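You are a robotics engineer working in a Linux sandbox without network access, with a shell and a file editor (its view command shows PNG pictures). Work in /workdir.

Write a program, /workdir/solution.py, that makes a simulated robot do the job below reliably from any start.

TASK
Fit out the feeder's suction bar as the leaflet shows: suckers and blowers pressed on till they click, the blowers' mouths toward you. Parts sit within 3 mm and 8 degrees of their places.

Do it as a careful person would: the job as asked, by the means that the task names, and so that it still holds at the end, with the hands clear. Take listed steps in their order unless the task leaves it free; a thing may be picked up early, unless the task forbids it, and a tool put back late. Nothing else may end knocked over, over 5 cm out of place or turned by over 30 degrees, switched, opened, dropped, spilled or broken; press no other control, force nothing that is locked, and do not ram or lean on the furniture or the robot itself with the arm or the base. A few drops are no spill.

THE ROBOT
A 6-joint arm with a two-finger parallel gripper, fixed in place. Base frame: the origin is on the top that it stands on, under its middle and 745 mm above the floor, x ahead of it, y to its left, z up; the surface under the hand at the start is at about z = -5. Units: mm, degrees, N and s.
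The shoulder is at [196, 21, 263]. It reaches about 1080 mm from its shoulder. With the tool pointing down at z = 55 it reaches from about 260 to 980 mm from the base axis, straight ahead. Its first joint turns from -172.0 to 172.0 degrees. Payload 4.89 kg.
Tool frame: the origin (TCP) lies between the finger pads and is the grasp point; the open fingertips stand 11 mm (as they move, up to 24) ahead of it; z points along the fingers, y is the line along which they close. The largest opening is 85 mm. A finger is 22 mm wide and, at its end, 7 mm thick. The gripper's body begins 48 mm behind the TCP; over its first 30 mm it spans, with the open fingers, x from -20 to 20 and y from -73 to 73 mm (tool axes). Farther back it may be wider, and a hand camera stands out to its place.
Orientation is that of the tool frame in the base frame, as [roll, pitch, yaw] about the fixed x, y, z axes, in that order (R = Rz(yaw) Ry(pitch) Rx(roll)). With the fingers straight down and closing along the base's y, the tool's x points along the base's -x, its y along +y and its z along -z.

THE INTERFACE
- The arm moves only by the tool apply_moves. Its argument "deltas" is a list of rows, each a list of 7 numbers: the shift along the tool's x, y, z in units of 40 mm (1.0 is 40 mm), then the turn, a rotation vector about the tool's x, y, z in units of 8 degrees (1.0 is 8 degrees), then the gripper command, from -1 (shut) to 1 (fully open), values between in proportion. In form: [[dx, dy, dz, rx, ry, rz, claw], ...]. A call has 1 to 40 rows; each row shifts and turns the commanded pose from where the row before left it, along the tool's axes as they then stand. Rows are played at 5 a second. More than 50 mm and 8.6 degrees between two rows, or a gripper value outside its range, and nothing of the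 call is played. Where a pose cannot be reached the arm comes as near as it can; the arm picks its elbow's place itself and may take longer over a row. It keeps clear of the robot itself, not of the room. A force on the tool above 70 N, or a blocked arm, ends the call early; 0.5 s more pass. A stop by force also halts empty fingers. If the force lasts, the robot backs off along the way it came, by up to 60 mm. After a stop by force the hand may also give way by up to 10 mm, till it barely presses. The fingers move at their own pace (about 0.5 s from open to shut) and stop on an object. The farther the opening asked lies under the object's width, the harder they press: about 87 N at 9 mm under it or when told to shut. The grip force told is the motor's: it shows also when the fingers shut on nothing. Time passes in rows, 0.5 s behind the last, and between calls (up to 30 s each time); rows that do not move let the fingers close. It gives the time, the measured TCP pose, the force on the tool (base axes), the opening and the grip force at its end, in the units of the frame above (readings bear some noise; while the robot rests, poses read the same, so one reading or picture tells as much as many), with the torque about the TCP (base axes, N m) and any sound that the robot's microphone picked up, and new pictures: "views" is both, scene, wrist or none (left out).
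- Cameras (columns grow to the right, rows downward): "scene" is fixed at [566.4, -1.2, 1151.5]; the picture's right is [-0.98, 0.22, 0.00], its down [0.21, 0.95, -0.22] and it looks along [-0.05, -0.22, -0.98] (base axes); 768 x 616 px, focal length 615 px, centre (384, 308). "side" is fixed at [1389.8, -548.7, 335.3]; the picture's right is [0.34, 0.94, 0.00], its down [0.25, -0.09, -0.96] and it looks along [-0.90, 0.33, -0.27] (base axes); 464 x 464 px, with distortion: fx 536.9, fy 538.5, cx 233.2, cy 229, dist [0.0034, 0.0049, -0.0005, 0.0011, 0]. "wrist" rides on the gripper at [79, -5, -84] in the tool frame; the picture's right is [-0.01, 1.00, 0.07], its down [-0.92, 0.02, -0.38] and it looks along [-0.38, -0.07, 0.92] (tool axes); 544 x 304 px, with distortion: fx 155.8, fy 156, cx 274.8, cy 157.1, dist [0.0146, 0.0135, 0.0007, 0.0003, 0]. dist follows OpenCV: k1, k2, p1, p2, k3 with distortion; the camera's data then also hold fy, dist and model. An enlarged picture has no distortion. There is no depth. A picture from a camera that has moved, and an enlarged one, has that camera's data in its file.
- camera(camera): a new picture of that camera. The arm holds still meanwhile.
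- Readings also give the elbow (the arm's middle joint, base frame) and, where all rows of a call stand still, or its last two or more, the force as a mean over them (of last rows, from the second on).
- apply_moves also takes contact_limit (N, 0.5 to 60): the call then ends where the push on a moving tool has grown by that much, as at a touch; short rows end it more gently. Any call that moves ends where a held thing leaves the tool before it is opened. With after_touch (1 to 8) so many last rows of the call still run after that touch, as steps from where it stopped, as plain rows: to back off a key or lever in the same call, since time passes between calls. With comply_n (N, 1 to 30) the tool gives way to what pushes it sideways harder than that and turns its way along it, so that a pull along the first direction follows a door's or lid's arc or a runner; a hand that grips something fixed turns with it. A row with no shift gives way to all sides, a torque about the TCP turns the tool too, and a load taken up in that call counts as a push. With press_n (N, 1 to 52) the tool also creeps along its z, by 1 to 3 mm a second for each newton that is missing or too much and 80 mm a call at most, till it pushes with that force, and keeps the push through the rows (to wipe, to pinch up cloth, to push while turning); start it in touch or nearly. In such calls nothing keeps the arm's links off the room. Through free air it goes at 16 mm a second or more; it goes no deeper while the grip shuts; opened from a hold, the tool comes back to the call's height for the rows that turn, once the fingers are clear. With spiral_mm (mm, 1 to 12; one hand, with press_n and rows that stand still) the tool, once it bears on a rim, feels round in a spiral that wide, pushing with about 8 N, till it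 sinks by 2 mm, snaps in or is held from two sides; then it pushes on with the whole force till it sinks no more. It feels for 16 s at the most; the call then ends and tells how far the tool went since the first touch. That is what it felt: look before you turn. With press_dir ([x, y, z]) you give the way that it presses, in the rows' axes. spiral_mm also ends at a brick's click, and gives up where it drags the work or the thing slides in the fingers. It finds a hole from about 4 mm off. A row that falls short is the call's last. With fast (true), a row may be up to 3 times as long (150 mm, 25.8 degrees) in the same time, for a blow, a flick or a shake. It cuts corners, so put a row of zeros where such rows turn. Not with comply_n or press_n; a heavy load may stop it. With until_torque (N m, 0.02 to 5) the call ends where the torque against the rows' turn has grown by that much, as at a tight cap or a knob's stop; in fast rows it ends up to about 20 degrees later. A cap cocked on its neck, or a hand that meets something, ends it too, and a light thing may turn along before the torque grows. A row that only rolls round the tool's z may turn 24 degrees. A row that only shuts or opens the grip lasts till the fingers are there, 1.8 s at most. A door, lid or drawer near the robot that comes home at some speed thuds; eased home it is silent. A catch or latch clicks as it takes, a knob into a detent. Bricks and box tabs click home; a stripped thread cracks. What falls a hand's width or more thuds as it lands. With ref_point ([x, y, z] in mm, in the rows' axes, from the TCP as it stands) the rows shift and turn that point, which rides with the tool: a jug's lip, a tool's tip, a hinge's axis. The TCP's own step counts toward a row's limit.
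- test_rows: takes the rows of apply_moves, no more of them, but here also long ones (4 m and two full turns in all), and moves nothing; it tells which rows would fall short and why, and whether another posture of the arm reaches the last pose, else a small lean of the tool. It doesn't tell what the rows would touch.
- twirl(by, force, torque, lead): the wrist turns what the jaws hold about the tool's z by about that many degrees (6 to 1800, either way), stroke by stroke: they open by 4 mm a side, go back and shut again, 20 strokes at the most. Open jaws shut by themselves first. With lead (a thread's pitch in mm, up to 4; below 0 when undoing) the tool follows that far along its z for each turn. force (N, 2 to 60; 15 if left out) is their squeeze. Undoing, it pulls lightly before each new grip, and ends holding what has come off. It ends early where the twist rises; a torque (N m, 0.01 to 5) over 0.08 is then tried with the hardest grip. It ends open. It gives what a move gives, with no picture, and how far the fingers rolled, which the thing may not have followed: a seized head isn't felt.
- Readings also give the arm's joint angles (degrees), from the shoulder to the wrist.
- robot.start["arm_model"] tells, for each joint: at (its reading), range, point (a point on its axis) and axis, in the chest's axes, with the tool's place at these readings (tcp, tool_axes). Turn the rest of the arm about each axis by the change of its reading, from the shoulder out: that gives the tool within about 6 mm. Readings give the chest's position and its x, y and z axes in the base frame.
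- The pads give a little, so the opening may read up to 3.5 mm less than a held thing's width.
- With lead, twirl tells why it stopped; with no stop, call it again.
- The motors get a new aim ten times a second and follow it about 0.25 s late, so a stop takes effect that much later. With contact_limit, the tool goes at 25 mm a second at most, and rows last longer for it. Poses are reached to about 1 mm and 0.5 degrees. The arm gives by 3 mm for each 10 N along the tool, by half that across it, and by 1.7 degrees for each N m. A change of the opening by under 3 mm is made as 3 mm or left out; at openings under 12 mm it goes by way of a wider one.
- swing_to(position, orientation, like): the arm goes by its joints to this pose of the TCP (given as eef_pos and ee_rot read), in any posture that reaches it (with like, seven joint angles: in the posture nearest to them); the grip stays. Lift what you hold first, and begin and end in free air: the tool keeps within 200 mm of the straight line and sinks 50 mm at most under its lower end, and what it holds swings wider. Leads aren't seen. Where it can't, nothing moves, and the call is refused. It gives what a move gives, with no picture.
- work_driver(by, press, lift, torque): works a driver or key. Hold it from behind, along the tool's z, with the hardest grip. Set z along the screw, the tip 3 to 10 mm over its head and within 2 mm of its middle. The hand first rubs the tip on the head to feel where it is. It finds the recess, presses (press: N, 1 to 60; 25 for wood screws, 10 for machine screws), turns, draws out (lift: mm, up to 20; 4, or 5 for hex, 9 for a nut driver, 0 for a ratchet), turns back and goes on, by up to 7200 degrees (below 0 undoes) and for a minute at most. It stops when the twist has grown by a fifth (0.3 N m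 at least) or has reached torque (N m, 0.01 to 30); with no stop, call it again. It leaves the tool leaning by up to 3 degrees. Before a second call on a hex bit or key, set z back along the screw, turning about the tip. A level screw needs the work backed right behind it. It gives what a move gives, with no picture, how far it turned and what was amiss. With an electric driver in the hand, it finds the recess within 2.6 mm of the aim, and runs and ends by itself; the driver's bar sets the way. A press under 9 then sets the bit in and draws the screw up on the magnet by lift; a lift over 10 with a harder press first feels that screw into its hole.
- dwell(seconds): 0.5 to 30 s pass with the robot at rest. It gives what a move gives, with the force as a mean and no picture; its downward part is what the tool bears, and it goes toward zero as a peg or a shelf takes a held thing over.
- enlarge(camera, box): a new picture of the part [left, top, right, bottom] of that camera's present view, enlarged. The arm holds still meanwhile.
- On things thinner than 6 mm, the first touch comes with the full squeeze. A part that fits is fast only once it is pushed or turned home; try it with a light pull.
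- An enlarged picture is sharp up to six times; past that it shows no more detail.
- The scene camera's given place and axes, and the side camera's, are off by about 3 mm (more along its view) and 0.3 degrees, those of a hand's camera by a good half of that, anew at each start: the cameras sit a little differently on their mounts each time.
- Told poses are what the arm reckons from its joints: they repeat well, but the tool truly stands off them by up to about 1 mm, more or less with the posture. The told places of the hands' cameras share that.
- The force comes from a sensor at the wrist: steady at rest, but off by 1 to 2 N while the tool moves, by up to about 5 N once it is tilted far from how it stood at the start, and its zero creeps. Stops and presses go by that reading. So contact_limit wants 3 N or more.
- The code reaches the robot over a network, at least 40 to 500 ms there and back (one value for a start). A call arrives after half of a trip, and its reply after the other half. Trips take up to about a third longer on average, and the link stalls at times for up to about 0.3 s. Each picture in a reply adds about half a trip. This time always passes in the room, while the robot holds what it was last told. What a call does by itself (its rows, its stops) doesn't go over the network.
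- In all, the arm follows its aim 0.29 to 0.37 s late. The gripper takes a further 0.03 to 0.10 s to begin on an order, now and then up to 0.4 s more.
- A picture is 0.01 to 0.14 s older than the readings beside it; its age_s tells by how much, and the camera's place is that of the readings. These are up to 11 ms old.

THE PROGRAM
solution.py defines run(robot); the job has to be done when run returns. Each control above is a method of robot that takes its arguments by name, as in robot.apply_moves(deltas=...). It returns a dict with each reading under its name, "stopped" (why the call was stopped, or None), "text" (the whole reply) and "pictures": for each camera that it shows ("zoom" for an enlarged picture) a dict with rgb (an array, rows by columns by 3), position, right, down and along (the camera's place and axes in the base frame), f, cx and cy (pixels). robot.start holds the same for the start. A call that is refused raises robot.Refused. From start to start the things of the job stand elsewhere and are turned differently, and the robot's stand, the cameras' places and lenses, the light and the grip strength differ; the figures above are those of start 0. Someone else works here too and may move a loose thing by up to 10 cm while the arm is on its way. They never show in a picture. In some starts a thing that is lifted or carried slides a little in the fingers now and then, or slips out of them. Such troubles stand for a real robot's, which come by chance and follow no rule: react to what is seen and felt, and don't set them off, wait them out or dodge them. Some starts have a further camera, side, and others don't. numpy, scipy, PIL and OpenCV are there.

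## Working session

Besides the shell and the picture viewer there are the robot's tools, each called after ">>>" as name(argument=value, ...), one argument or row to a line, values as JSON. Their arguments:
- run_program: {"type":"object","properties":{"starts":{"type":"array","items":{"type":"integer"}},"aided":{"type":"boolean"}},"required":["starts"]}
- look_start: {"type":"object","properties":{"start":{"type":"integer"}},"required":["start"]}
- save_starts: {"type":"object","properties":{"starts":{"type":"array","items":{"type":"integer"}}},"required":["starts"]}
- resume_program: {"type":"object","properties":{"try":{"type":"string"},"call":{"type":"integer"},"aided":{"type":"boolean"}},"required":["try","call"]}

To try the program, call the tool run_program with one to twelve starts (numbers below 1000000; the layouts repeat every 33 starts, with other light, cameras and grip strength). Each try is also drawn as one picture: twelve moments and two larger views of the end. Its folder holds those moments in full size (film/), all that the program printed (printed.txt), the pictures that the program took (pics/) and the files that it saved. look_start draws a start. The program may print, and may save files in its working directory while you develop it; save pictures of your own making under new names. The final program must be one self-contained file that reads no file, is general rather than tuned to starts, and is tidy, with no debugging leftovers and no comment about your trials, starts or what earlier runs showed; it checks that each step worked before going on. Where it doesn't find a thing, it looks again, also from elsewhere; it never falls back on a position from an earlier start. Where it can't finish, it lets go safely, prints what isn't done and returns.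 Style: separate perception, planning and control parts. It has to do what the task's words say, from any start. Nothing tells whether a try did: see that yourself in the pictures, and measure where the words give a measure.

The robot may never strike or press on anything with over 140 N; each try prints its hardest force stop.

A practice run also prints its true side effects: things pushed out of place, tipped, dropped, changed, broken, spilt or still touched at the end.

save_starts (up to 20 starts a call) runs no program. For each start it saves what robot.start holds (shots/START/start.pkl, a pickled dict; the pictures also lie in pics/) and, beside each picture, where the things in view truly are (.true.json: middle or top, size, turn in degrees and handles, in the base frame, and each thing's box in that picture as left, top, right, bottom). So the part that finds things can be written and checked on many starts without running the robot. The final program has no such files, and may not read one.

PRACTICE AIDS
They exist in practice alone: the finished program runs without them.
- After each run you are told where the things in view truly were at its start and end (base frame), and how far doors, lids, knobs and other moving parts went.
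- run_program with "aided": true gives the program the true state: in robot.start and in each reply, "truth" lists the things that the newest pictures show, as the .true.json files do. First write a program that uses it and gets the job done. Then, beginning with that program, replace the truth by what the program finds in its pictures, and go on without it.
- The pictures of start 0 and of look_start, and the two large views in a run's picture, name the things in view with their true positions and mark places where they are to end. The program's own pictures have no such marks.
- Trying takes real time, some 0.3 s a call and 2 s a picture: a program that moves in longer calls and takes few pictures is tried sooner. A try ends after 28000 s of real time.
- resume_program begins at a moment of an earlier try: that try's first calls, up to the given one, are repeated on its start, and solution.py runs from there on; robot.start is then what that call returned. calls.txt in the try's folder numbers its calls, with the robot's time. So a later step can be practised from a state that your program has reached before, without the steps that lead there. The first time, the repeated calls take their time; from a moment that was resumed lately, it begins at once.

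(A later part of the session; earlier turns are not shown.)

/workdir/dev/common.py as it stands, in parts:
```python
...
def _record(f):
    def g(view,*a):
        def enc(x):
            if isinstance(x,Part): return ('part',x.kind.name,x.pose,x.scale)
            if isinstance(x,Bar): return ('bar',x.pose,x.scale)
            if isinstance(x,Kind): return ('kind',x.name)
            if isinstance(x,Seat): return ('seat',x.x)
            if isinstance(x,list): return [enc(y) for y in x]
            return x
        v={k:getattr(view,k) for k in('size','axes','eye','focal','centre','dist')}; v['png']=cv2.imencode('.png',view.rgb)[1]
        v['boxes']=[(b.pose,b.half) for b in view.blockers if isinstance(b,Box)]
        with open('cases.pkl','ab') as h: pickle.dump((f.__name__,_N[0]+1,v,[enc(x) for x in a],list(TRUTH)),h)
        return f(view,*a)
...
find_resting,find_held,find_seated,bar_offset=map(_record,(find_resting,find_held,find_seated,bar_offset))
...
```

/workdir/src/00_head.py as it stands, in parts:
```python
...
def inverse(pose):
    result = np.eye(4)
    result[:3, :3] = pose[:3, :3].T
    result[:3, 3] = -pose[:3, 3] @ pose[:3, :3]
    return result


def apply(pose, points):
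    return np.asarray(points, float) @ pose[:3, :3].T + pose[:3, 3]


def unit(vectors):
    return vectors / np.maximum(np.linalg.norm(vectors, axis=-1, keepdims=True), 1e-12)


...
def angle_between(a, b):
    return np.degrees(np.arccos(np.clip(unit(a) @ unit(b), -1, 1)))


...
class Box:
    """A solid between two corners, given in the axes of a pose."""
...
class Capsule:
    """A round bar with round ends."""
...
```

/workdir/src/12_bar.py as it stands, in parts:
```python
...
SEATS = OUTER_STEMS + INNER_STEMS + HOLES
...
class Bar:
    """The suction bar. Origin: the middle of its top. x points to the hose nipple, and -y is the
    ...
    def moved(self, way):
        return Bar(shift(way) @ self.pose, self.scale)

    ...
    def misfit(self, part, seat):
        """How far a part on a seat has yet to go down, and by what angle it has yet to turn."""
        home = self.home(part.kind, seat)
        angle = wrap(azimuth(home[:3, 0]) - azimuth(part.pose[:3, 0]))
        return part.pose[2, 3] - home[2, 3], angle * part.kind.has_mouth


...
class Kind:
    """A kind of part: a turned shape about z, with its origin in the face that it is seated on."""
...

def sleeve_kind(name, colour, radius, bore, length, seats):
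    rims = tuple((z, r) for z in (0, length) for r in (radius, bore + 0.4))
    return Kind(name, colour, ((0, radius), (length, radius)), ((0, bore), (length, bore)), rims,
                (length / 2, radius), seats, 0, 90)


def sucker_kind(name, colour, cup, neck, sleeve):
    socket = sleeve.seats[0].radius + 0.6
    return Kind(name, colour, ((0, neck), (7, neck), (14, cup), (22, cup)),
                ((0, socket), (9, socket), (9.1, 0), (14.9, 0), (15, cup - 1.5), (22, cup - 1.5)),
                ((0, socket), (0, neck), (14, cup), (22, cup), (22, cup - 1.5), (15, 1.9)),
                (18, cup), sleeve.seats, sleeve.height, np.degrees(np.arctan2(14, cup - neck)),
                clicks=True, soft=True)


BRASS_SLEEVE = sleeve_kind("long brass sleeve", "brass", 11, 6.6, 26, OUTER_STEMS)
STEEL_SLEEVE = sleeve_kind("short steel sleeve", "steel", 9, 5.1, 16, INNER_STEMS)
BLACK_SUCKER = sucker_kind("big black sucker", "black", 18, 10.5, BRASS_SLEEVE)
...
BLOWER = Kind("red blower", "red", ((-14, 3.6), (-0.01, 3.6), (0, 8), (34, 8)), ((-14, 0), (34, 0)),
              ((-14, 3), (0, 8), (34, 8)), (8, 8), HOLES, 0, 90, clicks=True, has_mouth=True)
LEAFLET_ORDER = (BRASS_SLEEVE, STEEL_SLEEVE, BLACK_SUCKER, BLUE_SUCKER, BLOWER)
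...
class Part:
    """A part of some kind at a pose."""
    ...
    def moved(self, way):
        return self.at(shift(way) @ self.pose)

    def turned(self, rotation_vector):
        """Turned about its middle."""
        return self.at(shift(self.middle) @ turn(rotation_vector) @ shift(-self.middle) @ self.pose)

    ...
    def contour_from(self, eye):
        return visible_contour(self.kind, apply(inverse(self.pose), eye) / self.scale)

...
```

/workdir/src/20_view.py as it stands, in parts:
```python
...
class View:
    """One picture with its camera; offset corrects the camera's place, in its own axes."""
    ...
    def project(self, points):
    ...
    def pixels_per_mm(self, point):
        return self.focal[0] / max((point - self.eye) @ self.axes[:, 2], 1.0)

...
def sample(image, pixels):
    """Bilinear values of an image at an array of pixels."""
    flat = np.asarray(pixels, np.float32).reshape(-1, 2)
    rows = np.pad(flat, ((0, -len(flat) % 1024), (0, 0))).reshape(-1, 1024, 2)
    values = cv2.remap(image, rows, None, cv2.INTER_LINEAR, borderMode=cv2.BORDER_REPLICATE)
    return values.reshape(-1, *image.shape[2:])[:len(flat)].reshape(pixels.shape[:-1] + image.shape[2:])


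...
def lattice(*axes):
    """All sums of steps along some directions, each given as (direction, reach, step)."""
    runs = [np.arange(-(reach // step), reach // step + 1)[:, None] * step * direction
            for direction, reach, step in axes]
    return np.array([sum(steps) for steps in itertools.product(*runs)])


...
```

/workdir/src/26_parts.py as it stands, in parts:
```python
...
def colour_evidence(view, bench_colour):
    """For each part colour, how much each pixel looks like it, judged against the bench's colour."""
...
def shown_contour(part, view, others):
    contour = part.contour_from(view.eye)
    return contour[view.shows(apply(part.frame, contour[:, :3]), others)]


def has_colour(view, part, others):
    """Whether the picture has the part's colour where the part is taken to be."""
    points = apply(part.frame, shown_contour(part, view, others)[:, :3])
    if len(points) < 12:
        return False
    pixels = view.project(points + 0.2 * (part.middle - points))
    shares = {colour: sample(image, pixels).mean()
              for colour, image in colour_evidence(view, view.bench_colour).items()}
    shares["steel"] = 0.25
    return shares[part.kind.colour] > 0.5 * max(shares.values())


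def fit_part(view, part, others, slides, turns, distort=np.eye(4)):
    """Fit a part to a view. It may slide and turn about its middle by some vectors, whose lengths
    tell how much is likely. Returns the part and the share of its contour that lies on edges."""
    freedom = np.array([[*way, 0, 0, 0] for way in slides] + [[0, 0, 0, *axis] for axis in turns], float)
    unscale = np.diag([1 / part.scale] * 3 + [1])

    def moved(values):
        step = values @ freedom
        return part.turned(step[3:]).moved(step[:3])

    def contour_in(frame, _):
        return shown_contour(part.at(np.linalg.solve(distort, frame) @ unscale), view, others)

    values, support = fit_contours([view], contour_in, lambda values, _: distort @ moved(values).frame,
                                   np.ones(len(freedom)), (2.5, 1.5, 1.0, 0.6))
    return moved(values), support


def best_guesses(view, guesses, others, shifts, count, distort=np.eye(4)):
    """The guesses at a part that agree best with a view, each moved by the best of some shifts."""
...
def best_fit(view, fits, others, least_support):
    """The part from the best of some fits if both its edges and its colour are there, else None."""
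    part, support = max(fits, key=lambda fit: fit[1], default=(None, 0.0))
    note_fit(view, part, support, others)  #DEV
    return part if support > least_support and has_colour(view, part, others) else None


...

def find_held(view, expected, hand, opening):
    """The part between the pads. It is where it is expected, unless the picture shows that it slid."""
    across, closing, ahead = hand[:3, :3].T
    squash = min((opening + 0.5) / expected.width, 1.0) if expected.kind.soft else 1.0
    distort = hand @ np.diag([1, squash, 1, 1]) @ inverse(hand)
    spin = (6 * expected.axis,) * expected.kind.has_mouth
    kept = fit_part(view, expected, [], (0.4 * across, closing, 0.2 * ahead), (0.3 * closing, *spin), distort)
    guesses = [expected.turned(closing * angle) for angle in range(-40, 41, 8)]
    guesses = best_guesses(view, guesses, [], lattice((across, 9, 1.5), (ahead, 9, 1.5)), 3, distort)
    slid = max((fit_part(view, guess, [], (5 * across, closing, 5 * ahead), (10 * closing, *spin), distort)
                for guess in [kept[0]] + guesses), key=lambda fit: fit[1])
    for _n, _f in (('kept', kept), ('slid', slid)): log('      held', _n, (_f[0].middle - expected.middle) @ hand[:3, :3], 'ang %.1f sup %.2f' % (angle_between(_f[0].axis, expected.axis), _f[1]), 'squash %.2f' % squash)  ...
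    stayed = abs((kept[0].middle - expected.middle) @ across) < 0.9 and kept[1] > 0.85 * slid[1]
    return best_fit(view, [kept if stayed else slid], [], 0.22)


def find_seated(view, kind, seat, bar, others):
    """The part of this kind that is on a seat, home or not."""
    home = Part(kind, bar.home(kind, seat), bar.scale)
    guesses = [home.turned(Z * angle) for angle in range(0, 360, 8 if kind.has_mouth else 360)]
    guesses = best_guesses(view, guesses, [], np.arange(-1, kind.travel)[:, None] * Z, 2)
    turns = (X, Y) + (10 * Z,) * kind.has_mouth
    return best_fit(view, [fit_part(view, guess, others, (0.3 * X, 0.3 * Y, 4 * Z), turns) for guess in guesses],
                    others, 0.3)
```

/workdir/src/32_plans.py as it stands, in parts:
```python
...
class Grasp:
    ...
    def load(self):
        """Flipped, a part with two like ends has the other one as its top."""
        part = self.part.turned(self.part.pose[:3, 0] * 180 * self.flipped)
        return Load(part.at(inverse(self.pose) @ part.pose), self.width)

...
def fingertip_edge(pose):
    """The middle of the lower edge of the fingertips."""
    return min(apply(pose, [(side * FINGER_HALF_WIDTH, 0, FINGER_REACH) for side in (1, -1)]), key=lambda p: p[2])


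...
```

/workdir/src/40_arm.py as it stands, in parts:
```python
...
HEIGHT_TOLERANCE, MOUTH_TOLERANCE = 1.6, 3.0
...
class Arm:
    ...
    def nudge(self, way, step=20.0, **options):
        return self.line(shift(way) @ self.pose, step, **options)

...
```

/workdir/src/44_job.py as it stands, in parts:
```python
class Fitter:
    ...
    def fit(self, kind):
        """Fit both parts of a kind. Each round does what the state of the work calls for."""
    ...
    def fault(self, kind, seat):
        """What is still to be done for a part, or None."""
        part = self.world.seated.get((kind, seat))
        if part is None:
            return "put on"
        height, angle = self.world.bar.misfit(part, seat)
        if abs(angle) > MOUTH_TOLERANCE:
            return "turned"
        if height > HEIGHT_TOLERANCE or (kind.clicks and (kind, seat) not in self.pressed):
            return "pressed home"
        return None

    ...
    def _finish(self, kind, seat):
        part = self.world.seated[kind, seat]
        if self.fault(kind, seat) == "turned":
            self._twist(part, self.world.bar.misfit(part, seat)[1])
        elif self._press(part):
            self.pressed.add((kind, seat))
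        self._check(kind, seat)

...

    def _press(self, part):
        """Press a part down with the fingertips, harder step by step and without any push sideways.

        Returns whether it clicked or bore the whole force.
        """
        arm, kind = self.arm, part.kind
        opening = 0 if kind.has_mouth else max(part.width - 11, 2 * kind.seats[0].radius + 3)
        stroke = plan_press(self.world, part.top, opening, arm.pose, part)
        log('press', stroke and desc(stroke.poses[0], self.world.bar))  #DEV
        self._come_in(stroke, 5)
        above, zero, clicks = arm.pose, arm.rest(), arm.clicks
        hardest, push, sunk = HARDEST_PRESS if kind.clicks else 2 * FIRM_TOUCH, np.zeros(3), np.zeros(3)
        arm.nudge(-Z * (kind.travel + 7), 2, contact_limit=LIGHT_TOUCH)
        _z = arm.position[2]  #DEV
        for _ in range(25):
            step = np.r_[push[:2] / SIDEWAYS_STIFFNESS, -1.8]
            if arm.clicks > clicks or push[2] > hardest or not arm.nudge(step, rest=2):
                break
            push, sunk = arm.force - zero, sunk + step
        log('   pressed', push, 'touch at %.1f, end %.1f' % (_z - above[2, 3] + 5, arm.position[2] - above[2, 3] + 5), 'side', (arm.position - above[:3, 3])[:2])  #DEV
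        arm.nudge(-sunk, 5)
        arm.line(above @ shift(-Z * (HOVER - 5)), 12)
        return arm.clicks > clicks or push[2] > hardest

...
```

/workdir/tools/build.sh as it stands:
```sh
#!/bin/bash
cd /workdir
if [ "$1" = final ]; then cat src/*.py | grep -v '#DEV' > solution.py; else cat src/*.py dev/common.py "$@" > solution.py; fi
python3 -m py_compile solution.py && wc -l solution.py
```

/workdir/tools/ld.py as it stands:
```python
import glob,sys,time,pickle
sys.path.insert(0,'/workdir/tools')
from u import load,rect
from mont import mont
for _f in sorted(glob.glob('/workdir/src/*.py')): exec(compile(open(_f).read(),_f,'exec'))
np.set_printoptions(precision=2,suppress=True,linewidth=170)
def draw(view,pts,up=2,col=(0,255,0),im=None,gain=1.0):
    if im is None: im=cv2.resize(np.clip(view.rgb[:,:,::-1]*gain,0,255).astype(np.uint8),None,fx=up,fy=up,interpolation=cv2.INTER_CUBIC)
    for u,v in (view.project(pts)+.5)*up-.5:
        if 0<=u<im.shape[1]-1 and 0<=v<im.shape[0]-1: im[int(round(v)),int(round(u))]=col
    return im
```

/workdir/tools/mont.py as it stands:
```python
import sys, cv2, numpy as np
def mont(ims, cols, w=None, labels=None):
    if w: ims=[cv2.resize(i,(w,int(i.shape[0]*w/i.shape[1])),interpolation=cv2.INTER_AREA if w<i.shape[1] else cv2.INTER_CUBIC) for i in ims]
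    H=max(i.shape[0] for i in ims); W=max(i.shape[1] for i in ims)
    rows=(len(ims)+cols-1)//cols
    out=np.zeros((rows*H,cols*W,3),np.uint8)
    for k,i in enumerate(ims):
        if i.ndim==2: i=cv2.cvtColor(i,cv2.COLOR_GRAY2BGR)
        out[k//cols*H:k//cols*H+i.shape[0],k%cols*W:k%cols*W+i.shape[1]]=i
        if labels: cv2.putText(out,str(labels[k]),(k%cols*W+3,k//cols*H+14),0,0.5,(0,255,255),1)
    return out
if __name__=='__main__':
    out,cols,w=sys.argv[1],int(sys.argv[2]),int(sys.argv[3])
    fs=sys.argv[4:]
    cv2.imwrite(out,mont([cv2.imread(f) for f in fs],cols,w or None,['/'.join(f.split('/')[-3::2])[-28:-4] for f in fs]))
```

View /workdir/runs/010_start0/film.png

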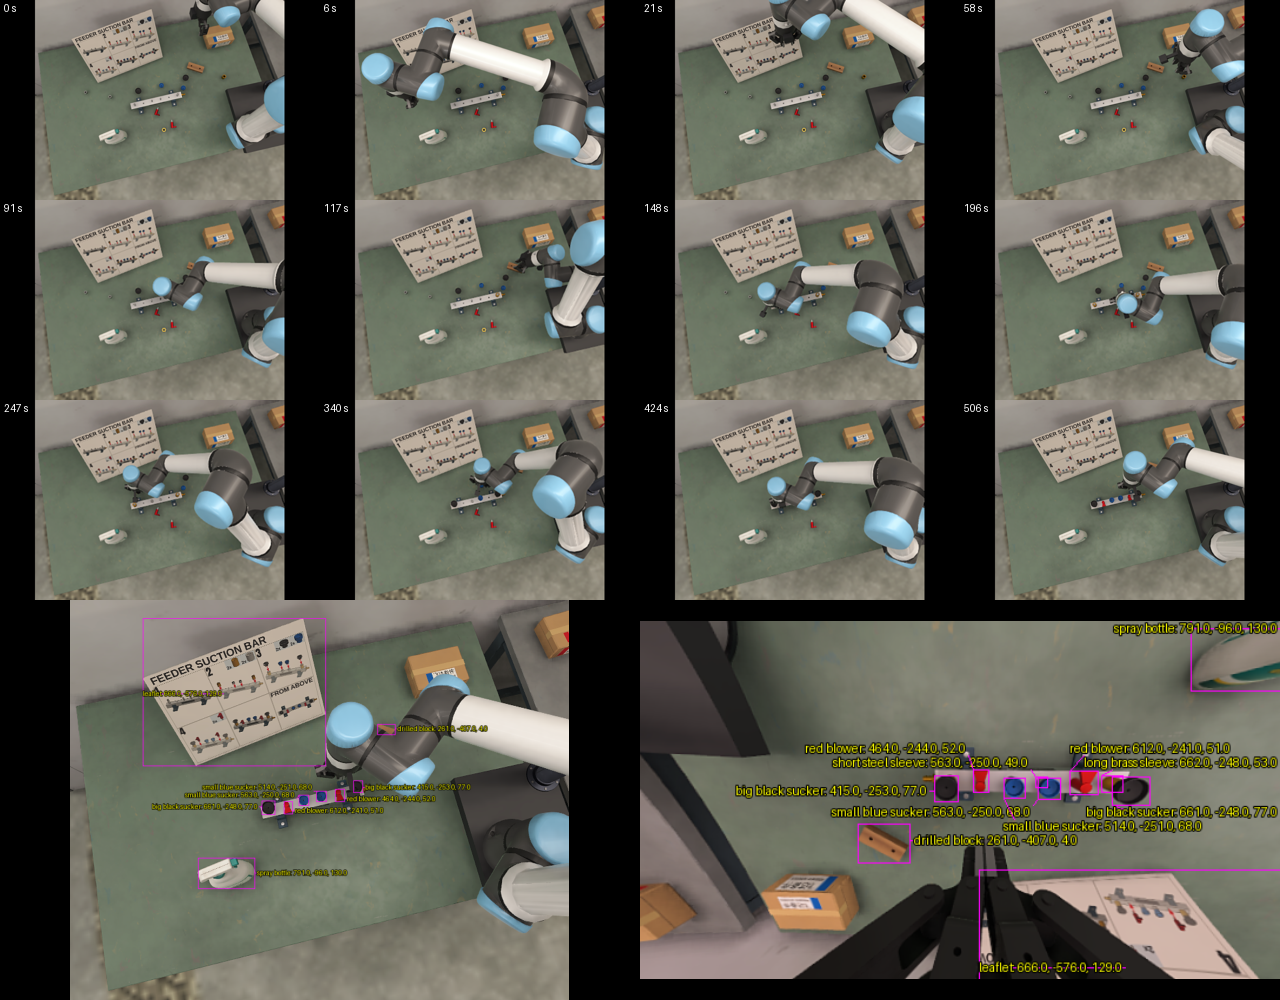

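```bash
cd /workdir; ls runs/010_start0 | head -8; cut -c1-150 runs/010_start0/log.txt | sed 's/  */ /g' | head -150
```

```text
calls.txt
cases.pkl
film
film.png
fit001.jpg
fit002.jpg
fit003.jpg
fit004.jpg
 1 bar scene [ 530.6 -249.2 39.6] scale 0.988 support 0.94
 42 bar seen 4 [ 538.9 -250.2 39. ] scale 0.985 support 0.62
 51 bar felt [ 538.9 -250.2 40.5] yaw -178.6 scale 0.985 support 0.62 [-1.4 0.8 -0.1]
 51 scene offset [ 8.4 -1. 0. ] support 0.91
 58 fit001 brass sup 0.87 (True, 0)
 58 lead scene brass [ 113. -306.] [ 110.6 -309.3 8. ] ERR [-1.4 1.7 -0. ] tilt 0/0
 58 fit002 brass sup 0.56 (False, 0)
 58 lead scene brass [533. -78.] None 
 58 fit003 brass sup 0.92 (True, 90)
 58 lead scene brass [ 299. -414.] [ 293.7 -420.8 6. ] ERR [ 181.7 -109.8 -2. ] tilt 90/0
 58 fit004 black sup 0.96 (True, 0)
 58 lead scene black [ 335. -354.] [ 335.9 -353.6 6. ] ERR [-0.1 1.4 0. ] tilt 0/0
 58 fit005 black sup 0.98 (True, 0)
 58 lead scene black [ 629. -336.] [ 629.4 -335.9 6. ] ERR [0.4 0.1 0. ] tilt 0/0
 58 fit006 blue sup 0.96 (True, 0)
 58 lead scene blue [ 365. -296.] [ 365.7 -295. 6. ] ERR [-0.3 1. 0. ] tilt 0/0
 58 fit007 blue sup 0.97 (True, 0)
 58 lead scene blue [ 489. -340.] [ 488.3 -338.7 6. ] ERR [0.3 0.3 0. ] tilt 0/0
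 58 fit008 red sup 0.72 (True, 90)
 58 lead scene red [477. -94.] [480.7 -96.8 3. ] ERR [0.8 1.7 0. ] tilt 90/90 yaw 170/-9.0
 58 fit009 red sup 0.79 (True, 90)
 58 lead scene red [ 551. -186.] [ 552.2 -189.7 3. ] ERR [0.9 0.7 0. ] tilt 90/90 yaw 147/-31.0
 58 fit010 steel sup 0.74 (True, 0)
 58 lead scene steel [ 797. -340.] [ 798.8 -338.3 3. ] ERR [ 0.8 -0.3 0. ] tilt 0/0
 58 fit011 steel sup 0.67 (True, 0)
 58 lead scene steel [ 931. -392.] [ 935.3 -397.1 3. ] ERR [ 1.3 -1.1 0. ] tilt 0/0
 58 fetch brass [ 293.7 -420.8 6. ] tilt 90 yaw -33 lean -30 w 22
 73 fit012 brass sup 0.26 (True, 90)
 73 PRINT long brass sleeve: the long brass sleeve is not where it was seen
 73 fetch brass [ 110.6 -309.3 8. ] tilt 0 yaw -30 lean 20 w 22
 79 fit013 brass sup 0.64 (True, 0)
 79 hover [ 112.3 -311.3 8. ] moved [ 1.7 -2. 0. ] ERR [ 0.3 -0.3 -0. ] tilt 0/0
 87 grip 21.7 of 21.7, 43 N [ 0.1 0.5 -0.6]
 88 deliver 125 yaw 15 lean 20 descent 59.5
 92 held kept [ 0.2 -0. 0. ] ang 0.0 sup 0.66 squash 1.00
 92 held slid [-1.8 -0.1 3.3] ang 1.1 sup 0.69 squash 1.00
 92 fit014 brass sup 0.66 (True, 0)
 92 load ERR [0.5 0.5 0.2] tilt 0/0
 92 aim: bar [ 0.3 -0.5 0. ] hand [-0.2 0. -0. ] [ 0. -0. -0.]
 100 depth 34.2 side [-0.2 -0.3] F [-0.1 0.4 0.3] grip 21.7 43
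 100 depth 34.2 side [-0.2 -0.3] F [-0.1 0.4 0.3] grip 21.7 43
 103 fit015 brass sup 0.80 (True, 1)
 103 seated: height -2.9 angle 0.0 ERR [ 0.8 0.2 -2.6] tilt 1/0
 110 fit016 brass sup 0.55 (False, 0)
 110 lead scene brass [533. -78.] None 
 110 fit017 brass sup 0.95 (True, 90)
 110 lead scene brass [ 299. -414.] [ 293.7 -420.8 6. ] ERR [-121.3 -167.8 -47. ] tilt 90/0
 110 fetch brass [ 293.7 -420.8 6. ] tilt 90 yaw -33 lean -30 w 22
 117 fit018 brass sup 0.22 (True, 90)
 117 PRINT long brass sleeve: the long brass sleeve is not where it was seen
 122 fit019 brass sup 0.55 (False, 0)
 122 lead scene brass [533. -78.] None 
 122 fit020 brass sup 0.70 (True, 0)
 122 lead wrist brass [531. -80.] [531.4 -79. 8. ] ERR [ 0.4 1. -0. ] tilt 0/0
 122 fetch brass [531.4 -79. 8. ] tilt 0 yaw -120 lean 0 w 22
 128 fit021 red sup 0.68 (True, 90)
 128 fit022 brass sup 0.61 (True, 0)
 128 hover [531.7 -80.2 8. ] moved [ 0.3 -1.2 0. ] ERR [ 0.7 -0.2 -0. ] tilt 0/0
 136 grip 21.1 of 21.7, 40 N [-0. 0.4 0.1]
 137 deliver -125 yaw -135 lean 0 descent 59.5
 140 held kept [0.1 0.2 0.1] ang 0.1 sup 0.69 squash 1.00
 140 held slid [-1.1 0.2 1.8] ang 0.6 sup 0.73 squash 1.00
 140 fit023 brass sup 0.69 (True, 0)
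 140 load ERR [-0. 0.1 -0.6] tilt 0/0
 140 aim: bar [0.1 0.8 0. ] hand [-0.2 -0.2 -0.1] [-0. 0.1 0. ]
 148 depth 34.5 side [0.3 0.1] F [-0.6 0.2 0.5] grip 21.1 40
 148 depth 34.5 side [0.3 0.1] F [-0.6 0.2 0.5] grip 21.1 40
 152 fit024 brass sup 0.67 (True, 1)
 152 seated: height 0.4 angle 0.0 ERR [0.3 0.4 0.7] tilt 1/0
 152 fetch steel [ 798.8 -338.3 3. ] tilt 0 yaw -135 lean 0 w 18
 155 fit025 steel sup 0.59 (True, 0)
 155 hover [ 798.7 -337. 3. ] moved [-0.1 1.3 0. ] ERR [0.7 1. 0. ] tilt 0/0
 163 grip 17.7 of 17.7, 42 N [-0.4 0.8 -0.2]
 164 deliver -25 yaw -135 lean 0 descent 49.6
 167 held kept [-0.2 0.4 -0. ] ang 0.0 sup 0.56 squash 1.00
 167 held slid [-1.4 0.6 1. ] ang 1.7 sup 0.72 squash 1.00
 167 fit026 steel sup 0.72 (True, 2)
 167 load ERR [ 0.3 -0.2 -1.7] tilt 2/1
 167 aim: bar [-0.1 0.2 0. ] hand [ 0.6 -0.6 -1. ] [-0. 1.7 -0. ]
 172 depth 25.1 side [-0.2 -0.4] F [-0.1 0.6 -0.1] grip 17.7 43
 172 depth 25.1 side [-0.2 -0.4] F [-0.1 0.6 -0.1] grip 17.7 43
 175 fit027 steel sup 0.71 (True, 0)
 175 seated: height 0.2 angle -0.0 ERR [ 0.5 0.5 -0.4] tilt 0/0
 175 fetch steel [ 935.3 -397.1 3. ] tilt 0 yaw -75 lean -20 w 18
 183 fit028 steel sup 0.59 (True, 0)
 183 hover [ 934.8 -394.1 3. ] moved [-0.5 3.1 0. ] ERR [0.8 1.9 0. ] tilt 0/0
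 191 grip 17.7 of 17.7, 43 N [0.1 0.2 0.7]
 192 deliver 25 yaw -90 lean -20 descent 49.6
 196 held kept [-0.8 0.5 -0.1] ang 0.1 sup 0.43 squash 1.00
 196 held slid [-5.5 0.8 7. ] ang 5.0 sup 0.76 squash 1.00
 196 fit029 steel sup 0.76 (False, 5)
 196 load 
 196 PRINT short steel sleeve: the short steel sleeve does not show in the hand
 196 deliver 25 yaw -90 lean -20 descent 49.6
 198 held kept [-0.8 0.5 -0.1] ang 0.1 sup 0.39 squash 1.00
 198 held slid [-4.8 0.8 6. ] ang 4.7 sup 0.73 squash 1.00
 198 fit030 steel sup 0.73 (False, 5)
 198 load 
 198 PRINT short steel sleeve: the short steel sleeve does not show in the hand
 198 deliver 25 yaw -90 lean -20 descent 49.6
 199 held kept [-0.7 0.5 -0.1] ang 0.1 sup 0.49 squash 1.00
 199 held slid [-4.8 0.8 6.1] ang 4.7 sup 0.71 squash 1.00
 199 fit031 steel sup 0.71 (False, 5)
 199 load 
 199 PRINT short steel sleeve: the short steel sleeve does not show in the hand
 199 deliver BENCH yaw -61 lean -20 descent 45.0
 208 fit032 steel sup 0.55 (True, 0)
 208 hover [638.7 -3.5 3. ] moved [ 0.8 -0.6 -0.1] ERR [0.7 0.5 0. ] tilt 0/0
 208 fetch steel [638.7 -3.5 3. ] tilt 0 yaw -75 lean 0 w 18
 211 fit033 steel sup 0.56 (True, 0)
 211 hover [638.6 -3.3 3. ] moved [-0.1 0.2 0. ] ERR [0.6 0.7 0. ] tilt 0/0
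 219 grip 17.1 of 17.7, 42 N [-0.5 0.6 -0. ]
 220 deliver 25 yaw -105 lean 0 descent 49.6
 226 held kept [0.2 0.2 0.1] ang 0.0 sup 0.46 squash 1.00
 226 held slid [-0.4 0.3 1.3] ang 2.8 sup 0.62 squash 1.00
 226 fit034 steel sup 0.62 (True, 3)
 226 load ERR [ 0.3 0.2 -1.2] tilt 3/0
 226 aim: bar [ 0.1 -0.1 0. ] hand [ 1.5 -0.3 -1.3] [-0. -2.8 -0. ]
 228 held kept [-0.2 0.2 -0. ] ang 0.0 sup 0.54 squash 1.00
 228 held slid [-1.2 0.3 0.9] ang 0.9 sup 0.59 squash 1.00
 228 fit035 steel sup 0.54 (True, 0)
 228 load ERR [ 0.4 -0.1 -0.4] tilt 0/3
 228 aim: bar [-0. -0.1 0. ] hand [ 0.2 -0.2 0. ] [ 0. -0. 0.]
 234 depth 24.5 side [ 0.1 -0.4] F [-1. -2.7 0.2] grip 17.1 42
 234 depth 24.5 side [ 0.1 -0.4] F [-1. -2.7 0.2] grip 17.1 42
 237 fit036 steel sup 0.48 (True, 0)
 237 seated: height -0.9 angle 0.0 ERR [ 0.3 0.2 -1.6] tilt 0/0
 237 fetch black [ 629.4 -335.9 6. ] tilt 0 yaw -105 lean 0 w 35
 239 fit037 black sup 0.92 (True, 0)
 239 hover [ 629.7 -335.2 6. ] moved [0.3 0.7 0. ] ERR [0.7 0.8 0. ] tilt 0/0
 247 grip 30.1 of 35.4, 4 N [-0.6 0.6 1.2]
 248 deliver -125 yaw -90 lean 0 descent 33.9
 249 held kept [0.3 0.2 0.1] ang 0.1 sup 0.67 squash 0.96
 249 held slid [0.4 0.2 0. ] ang 0.6 sup 0.66 squash 0.96
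 249 fit038 black sup 0.67 (True, 0)
 249 load ERR [ 0.1 1. -0.1] tilt 0/0
 249 aim: bar [0.2 0.7 0. ] hand [-0.3 -0.2 -0.1] [-0. -0.1 -0. ]
 253 depth 1.9 side [0.2 0.1] F [-0.1 1.1 0.5] grip 35.3 41
 253 spiral
 256 !! ['heard: snap'] stopped in row 3: it sank and bears again, or is held from two sides; the commanded pose i
 256 depth 8.4 side [-0.3 0.2] F [-2.2 1.9 6.3] grip 34.7 41
 259 fit039 black sup 0.92 (True, 0)
 259 seated: height 1.0 angle -0.0 ERR [0.8 0.6 0.9] tilt 0/0
 259 fetch black [ 335.9 -353.6 6. ] tilt 0 yaw -120 lean 0 w 35
 262 fit040 black sup 0.86 (True, 0)
 262 hover [ 336.8 -354.6 6. ] moved [ 1. -1. 0.] ERR [0.8 0.4 0. ] tilt 0/0
 270 grip 28.8 of 35.4, 5 N [-0.4 0.6 0.6]
 271 deliver 125 yaw -105 lean 0 descent 33.9
 273 held kept [0.6 0.3 0.1] ang 0.0 sup 0.65 squash 0.83
 273 held slid [0.8 0.3 0.1] ang 0.5 sup 0.66 squash 0.83
```

```bash
cd /workdir && cut -c1-150 runs/010_start0/log.txt | sed 's/  */ /g' | tail -n +151 | grep -v " fit0" | uniq | cut -c1-110; cd runs/010_start0; python3 ../../tools/mont.py /tmp/m.png 3 420 fit002.jpg fit003.jpg fit015.jpg fit014.jpg fit026.jpg fit028.jpg fit029.jpg fit034.jpg fit036.jpg
```

```text
 273 load ERR [0.1 0.4 0.4] tilt 0/0
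 273 aim: bar [ 0. -0.8 0. ] hand [-0.6 -0.3 -0.1] [-0. -0. -0.]
 280 depth 8.1 side [0.2 0.3] F [-0.5 0.7 3.2] grip 35.3 38
 283 seated: height 1.2 angle -0.0 ERR [ 0.8 0.1 -0.9] tilt 0/0
 283 press yaw -105 lean 0
 292 !! ['heard: snap'] stopped in row 5: the force on the tool changed by as much as was asked; the commanded
 292 pressed [0. 0. 0.] touch at 0.9, end 0.9 side [-0.1 0.1]
 295 seated: height -0.1 angle 0.0 ERR [ 0.6 0.2 -0.2] tilt 1/0
 295 fetch blue [ 365.7 -295. 6. ] tilt 0 yaw -120 lean 0 w 28
 297 hover [ 366.4 -296.1 6. ] moved [ 0.7 -1.1 0. ] ERR [ 0.4 -0.1 0. ] tilt 0/0
 305 grip 22.9 of 27.6, 6 N [-0.2 0.7 1.7]
 306 deliver 25 yaw -105 lean 0 descent 33.9
 309 held kept [0.6 0.3 0.1] ang 0.1 sup 0.63 squash 0.85
 309 held slid [0. 0.4 1. ] ang 0.7 sup 0.59 squash 0.85
 309 load ERR [0.8 0.1 0.2] tilt 0/0
 309 aim: bar [ 0.1 -0. 0. ] hand [-0.6 -0.3 -0.1] [0. 0.1 0. ]
 314 depth 7.3 side [0. 0.2] F [-0.4 1.3 3.6] grip 27.3 36
 318 seated: height 1.6 angle 0.0 ERR [ 0.2 0.3 -0.3] tilt 0/0
 318 press yaw -105 lean 0
 330 !! ['heard: snap'] 
 330 pressed [-0.8 2. 11.5] touch at 0.5, end -0.6 side [0. 0.1]
 333 seated: height 0.3 angle 0.0 ERR [ 0.1 0.4 -0.6] tilt 0/0
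 333 fetch blue [ 488.3 -338.7 6. ] tilt 0 yaw -120 lean 0 w 28
 335 hover [ 488.9 -338.8 6. ] moved [ 0.6 -0.1 0. ] ERR [0.9 0.2 0. ] tilt 0/0
 343 grip 21.1 of 27.6, 10 N [-0.2 0.8 2.2]
 344 deliver -25 yaw -135 lean 0 descent 33.9
 346 held kept [ 0.4 -0.3 0.1] ang 0.1 sup 0.43 squash 0.78
 346 held slid [-0.6 -0.2 1.9] ang 0.2 sup 0.57 squash 0.78
 346 load ERR [ 0.2 -0.1 -1.1] tilt 0/0
 346 aim: bar [ 0.4 -0. 0. ] hand [ 0.6 0.2 -1.9] [-0. 0.2 0. ]
 353 depth 3.3 side [-0.3 -0.2] F [-0.2 0.3 0.6] grip 27.3 44
 353 spiral
 356 !! ['heard: snap'] stopped in row 3: it sank and bears again, or is held from two sides; the commanded po
 356 depth 9.5 side [-0.4 -0.3] F [-1.5 0.7 6.1] grip 27.3 45
 359 seated: height 0.9 angle -0.0 ERR [ 0.6 0.4 -0. ] tilt 0/0
 359 fetch red [ 552.2 -189.7 3. ] tilt 90 yaw -124 lean -37 w 32
 364 hover [ 551.5 -190.3 3. ] moved [-0.7 -0.6 0. ] ERR [ 0.3 -0. 0. ] tilt 90/90 yaw 148/-31.0
 372 grip 31.9 of 32.5, 38 N [ 0.1 -0.1 0.8]
 373 deliver -75 yaw 120 lean 53 descent 38.8
 384 held kept [ 0.1 -0.4 0.1] ang 0.0 sup 0.65 squash 1.00
 384 held slid [-1.6 -0.2 1.9] ang 0.1 sup 0.86 squash 1.00
 384 load ERR [ 0.4 -0.8 -2.5] tilt 0/1 yaw 38/128.0
 384 aim: bar [0.1 0.6 0. ] hand [ 1.6 0.3 -1.9] [ 0.4 -0.1 -0.3]
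 385 held kept [0.2 0.1 0. ] ang 0.0 sup 0.85 squash 1.00
 385 held slid [1.4 0.1 7.7] ang 18.9 sup 0.82 squash 1.00
 385 load ERR [ 0.6 -1. -2.2] tilt 0/0 yaw 38/129.0
 385 aim: bar [0.1 0.8 0. ] hand [-0.2 -0. -0.1] [ 0.1 0. -0.1]
 392 depth 10.7 side [0.1 0. ] F [ 0. -0.5 9.7] grip 31.9 38
 395 seated: height 4.6 angle 52.9 ERR [ 1. 0.4 -1.2] tilt 1/0 yaw 38/129.0
 395 twist 53 yaw 37 lean 0
 409 twisted, grip 15.5 [-0.9 0.1 0. ] None
 412 seated: height 3.8 angle -0.9 ERR [ 0.4 0.6 -1.8] tilt 0/0 yaw 92/-178.0
 412 press yaw 90 lean 0
 428 !! ['heard: snap'] 
 428 pressed [-0.3 -0.2 11. ] touch at 0.0, end -4.1 side [0.1 0.1]
 431 seated: height -0.2 angle -0.9 ERR [ 0.2 0.6 -0.8] tilt 0/0 yaw 92/-178.0
 431 fetch red [479.8 -98.5 3. ] tilt 90 yaw 78 lean 40 w 32
 435 hover [479.7 -97.8 3. ] moved [-0.1 0.7 0. ] ERR [-0.1 0.7 0. ] tilt 90/90 yaw 171/-9.0
 444 grip 31.9 of 32.5, 39 N [ 0.3 -0.2 1.4]
 445 deliver 75 yaw -75 lean -50 descent 30.8
 452 held kept [ 0.4 -0. 0.2] ang 0.0 sup 0.56 squash 1.00
 452 held slid [-1. 0.1 2.5] ang 0.2 sup 0.85 squash 1.00
 452 load ERR [ 1.6 -3. 0. ] tilt 0/0 yaw 21/114.0
 452 aim: bar [ 0. -0.8 0. ] hand [ 1.3 -1. -2.8] [-1.9 -0.2 -1.6]
 453 held kept [-0. 0.1 0. ] ang 0.0 sup 0.87 squash 1.00
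 453 held slid [-0.1 0.1 0.2] ang 0.3 sup 0.85 squash 1.00
 453 load ERR [ 1.3 -2.3 -0.6] tilt 0/1 yaw 23/116.0
 453 aim: bar [ 0. -1. 0.] hand [ 0.1 -0.3 -0.1] [-0.4 -0. -0.3]
 457 depth 0.4 side [0. 0.1] F [ 0.5 -0.7 2.9] grip 31.9 39
 457 spiral
 467 !! [] stopped in row 3: it sank and bears again, or is held from two sides; the commanded pose i
 467 depth 10.6 side [-0.4 -2.6] F [ 0.7 -0.5 9.3] grip 31.9 36
 470 seated: height 3.9 angle 65.8 ERR [ 1. -0.8 -0.7] tilt 1/1 yaw 26/115.0
 470 twist 66 yaw -156 lean 0
 484 twisted, grip 15.5 [-0.5 -1.5 -0.2] None
 488 seated: height 3.3 angle 0.1 ERR [ 1. -0.2 -1.3] tilt 1/0 yaw 91/-179.0
 488 press yaw -90 lean 0
 502 !! ['heard: snap'] 
 502 pressed [ 0. 1.6 10.8] touch at 0.3, end -2.8 side [ 0.3 -0.1]
 505 seated: height 1.0 angle -0.3 ERR [ 0.9 -0.2 -0.6] tilt 1/0 yaw 92/-179.0
 506 PRINT the suction bar is fitted out
```

View /tmp/m.png

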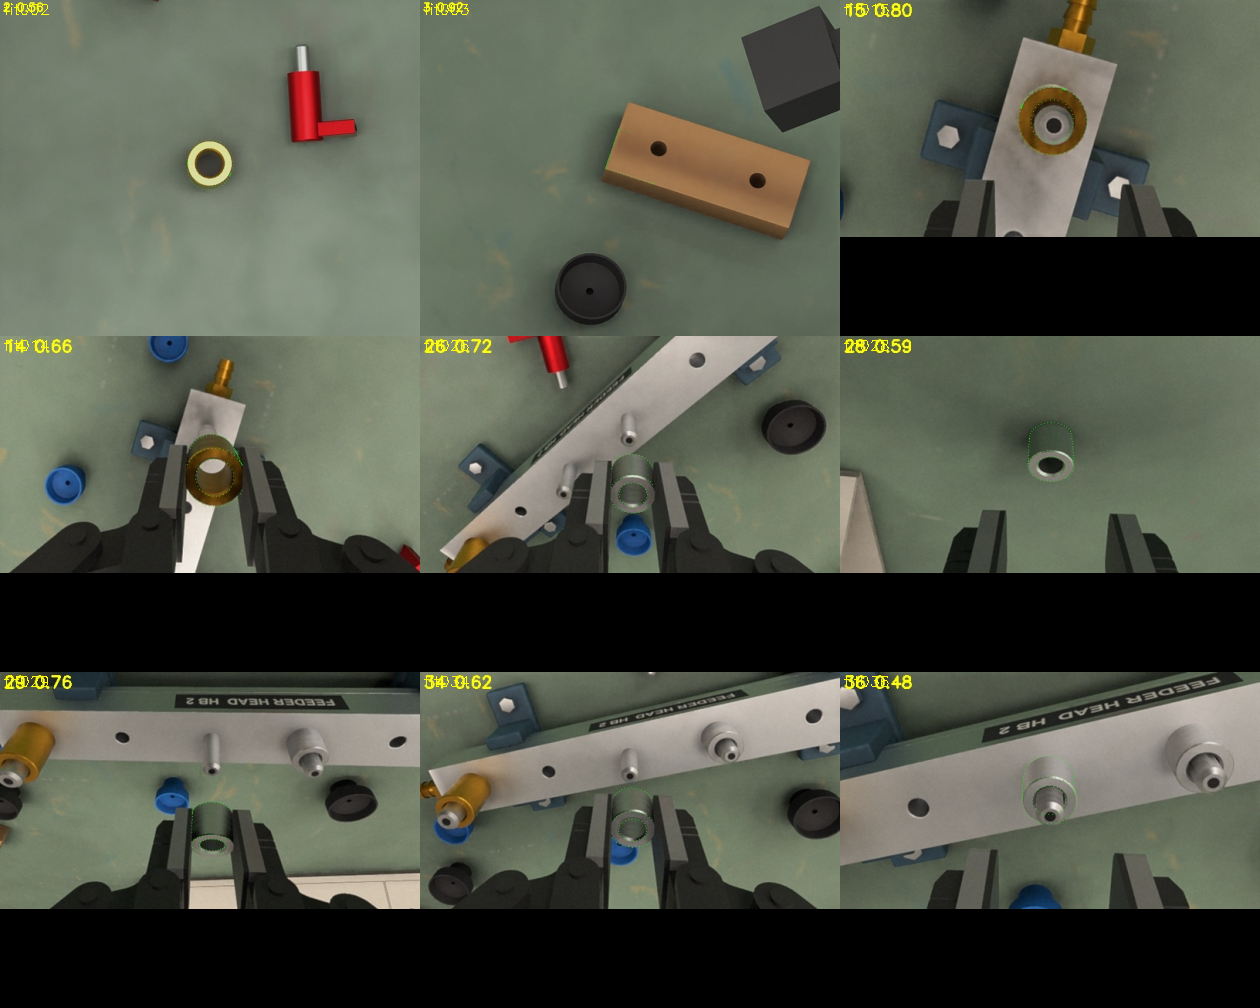

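```bash
cd /workdir && cat > tools/cases.py <<'EOF'
def log(*a): pass
def note_fit(*a): pass
KINDS={k.name:k for k in LEAFLET_ORDER}
def cases(d):
    def dec(x):
        if isinstance(x,list): return [dec(y) for y in x]
        if isinstance(x,tuple):
            return {'part':lambda:Part(KINDS[x[1]],x[2],x[3]),'bar':lambda:Bar(x[1],x[2]),'kind':lambda:KINDS[x[1]],'seat':lambda:[s for s in SEATS if s.x==x[1]][0]}[x[0]]()
        return x
    out=[]
    with open(d+'/cases.pkl','rb') as f:
        while True:
            try: name,n,v,a,T=pickle.load(f)
            except EOFError: break
            view=View(dict(rgb=cv2.imdecode(v['png'],1),right=v['axes'][:,0],down=v['axes'][:,1],along=v['axes'][:,2],position=v['eye'],f=v['focal'][0],fy=v['focal'][1],cx=v['centre'][0]+.5,cy=v['centre'][1]+.5,dist=v['dist']),blockers=[Box(p,-h,h) for p,h in v['boxes']]+[Capsule(*c) for c in v.get('caps',[])])
            out.append((name,n,view,[dec(x) for x in a],T))
    return out
def crop(view,part,r=22,size=400,contour=True):
    c=view.project(part.middle); h=r*view.pixels_per_mm(part.middle); up=size/2/h
    M=np.array([[up,0,size/2-c[0]*up],[0,up,size/2-c[1]*up]])
    im=cv2.warpAffine(view.rgb[:,:,::-1].copy(),M,(size,size),flags=cv2.INTER_CUBIC)
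    if contour:
        for p in view.project(apply(part.frame,shown_contour(part,view,[])[:,:3])):
            u,v=np.round(M@np.r_[p,1]).astype(int)
            if 0<=u<size-1 and 0<=v<size-1: im[v,u]=(255,0,255); im[v,u+1]=(255,0,255)
    return im
EOF
cat > /tmp/t9.py <<'EOF'
exec(open('tools/ld.py').read()); exec(open('tools/cases.py').read())
C=cases('runs/010_start0'); ims=[]
for name,n,v,a,T in C:
    if name=='find_resting' and n in (13,22,25,28): p=find_resting(v,*a); ims.append(crop(v,p,p.width*1.0))
for name,n,v,a,T in C:
    if name=='find_resting' and a[0].has_mouth and v.size[0]<600 and n>30 and len(ims)<5: p=find_resting(v,*a); ims.append(crop(v,p,34))
    if name=='find_held' and a[0].kind.has_mouth and len(ims)==5: ims.append(crop(v,a[0],30))
cv2.imwrite('/tmp/m.png',np.vstack([np.hstack(ims[:3]),np.hstack(ims[3:6])]))
EOF
python3 /tmp/t9.py
```

```text
(no output)
```

View /tmp/m.png

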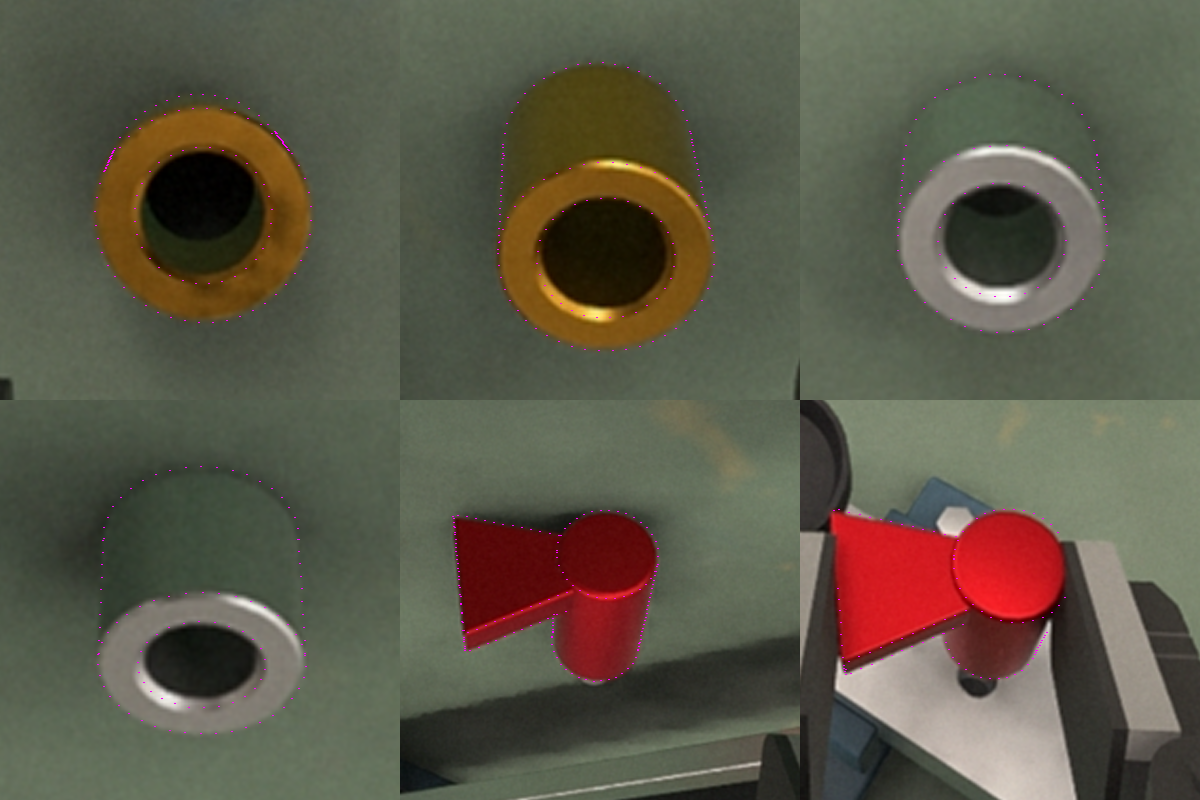

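```bash
cd /workdir && cat > tools/ed.py <<'EOF'
def edit(p,*pairs):
    p='/workdir/src/'+p if '/' not in p else p
    s=open(p).read()
    for pr in pairs:
        if len(pr)==2:
            assert s.count(pr[0])==1,(p,pr[0],s.count(pr[0])); s=s.replace(*pr)
        else:
            i=s.index(pr[0]); j=s.index(pr[1],i+1) if pr[1] else len(s); s=s[:i]+pr[2]+s[j:]
    open(p,'w').write(s)
EOF
python3 - <<'EOF'
exec(open('/workdir/tools/ed.py').read())
edit('12_bar.py',('def sleeve_kind','def sucker_kind','''def sleeve_kind(name, colour, radius, bore, length, seats):
    hollow = ((0, bore + 0.8), (0.8, bore), (length - 0.8, bore), (length, bore + 0.8))
    return Kind(name, colour, ((0, radius), (length, radius)), hollow,
                ((0.5, radius), (length - 0.5, radius), *hollow[1:3]), (length / 2, radius), seats, 0, 90)


'''),('11, 6.6, 26','11, 6.4, 26'),('9, 5.1, 16','9, 4.9, 16'),('((-14, 3), (0, 8), (34, 8)), (8, 8)','((-14, 3), (0.3, 8), (33.3, 8)), (8, 8)'))
edit('26_parts.py',('def has_colour','def fit_part','''def has_colour(view, part, others):
    """Whether the picture's colours fit a part. Metal mirrors its surroundings, so less is asked of it."""
    points = apply(part.frame, shown_contour(part, view, others)[:, :3])
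    if len(points) < 12:
        return False
    pixels = view.project(points + 0.2 * (part.middle - points))
    shares = {colour: sample(image, pixels).mean()
              for colour, image in colour_evidence(view, view.bench_colour).items()}
    foreign = max(shares[colour] for colour in ("red", "blue", "brass") if colour != part.kind.colour)
    return foreign < 0.3 and shares[part.kind.colour] >= {"steel": 0, "brass": 0.03}.get(part.kind.colour, 0.2)


'''),
('''    return moved(values), support


def best_guesses''','''    part = moved(values)
    share_shown = len(shown_contour(part, view, others)) / len(part.contour_from(view.eye))
    return part, support * min(share_shown / 0.6, 1)


def best_guesses'''),
('def find_held','def find_seated','''def find_held(view, expected, hand, opening):
    """The part between the pads. It is where it is expected, unless it shows to have slid down or tipped."""
    closing = hand[:3, 1]
    aside = unit(np.cross(expected.middle - view.eye, closing))
    squash = min((opening + 0.5) / expected.width, 1.0) if expected.kind.soft else 1.0
    distort = hand @ np.diag([1, squash, 1, 1]) @ inverse(hand)
    spin = (6 * expected.axis,) * expected.kind.has_mouth
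    kept = fit_part(view, expected, [], (0.4 * aside, closing), spin, distort)
    guesses = [expected.turned(closing * angle) for angle in range(-40, 41, 8)]
    guesses = best_guesses(view, guesses, [], lattice((Z, 12, 1)), 3, distort)
    slid = max((fit_part(view, guess, [], (5 * Z, closing), (10 * closing, *spin), distort)
                for guess in [kept[0]] + guesses), key=lambda fit: fit[1])
    for _n, _f in (('kept', kept), ('slid', slid)): log('      held', _n, (_f[0].middle - expected.middle) @ hand[:3, :3], 'ang %.1f sup %.2f' % (angle_between(_f[0].axis, expected.axis), _f[1]), 'squash %.2f' % squash)  #DEV
    stayed = abs((kept[0].middle - expected.middle) @ aside) < 1.0 and kept[1] > 0.75 * slid[1]
    return best_fit(view, [kept] if stayed else [kept, slid], [], 0.22)


'''),
('''    guesses = best_guesses(view, guesses, [], np.arange(-1, kind.travel)[:, None] * Z, 2)
''','''    guesses = best_guesses(view, guesses, [], np.arange(0, kind.travel)[:, None] * Z, 2)
'''))
edit('44_job.py',
('''        if height > HEIGHT_TOLERANCE or (kind.clicks and (kind, seat) not in self.pressed):''','''        if (kind.clicks or height > HEIGHT_TOLERANCE) and (kind, seat) not in self.pressed:'''),
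('elif self._press(part):','elif self._press(part, seat):'),('def _press(self, part):','def _press(self, part, seat):'),
('Returns whether it clicked or bore the whole force.','Returns whether it clicked, or bore the whole force and is as low as it should be.'),
('''        arm.nudge(-sunk, 5)
''','''        height, _ = self.world.bar.misfit(part.moved(fingertip_edge(arm.pose) - part.top), seat)
        log('   felt height %.1f' % height)  #DEV
        arm.nudge(-sunk, 5)
'''),
('return arm.clicks > clicks or push[2] > hardest','return arm.clicks > clicks or (push[2] > hardest and height < HEIGHT_TOLERANCE)'))
edit('/workdir/dev/common.py',("if isinstance(b,Box)]","if isinstance(b,Box)]; v['caps']=[(b.start,b.end,b.radius) for b in view.blockers if isinstance(b,Capsule)]"))
EOF
tools/build.sh
```

```text
2074 solution.py
```

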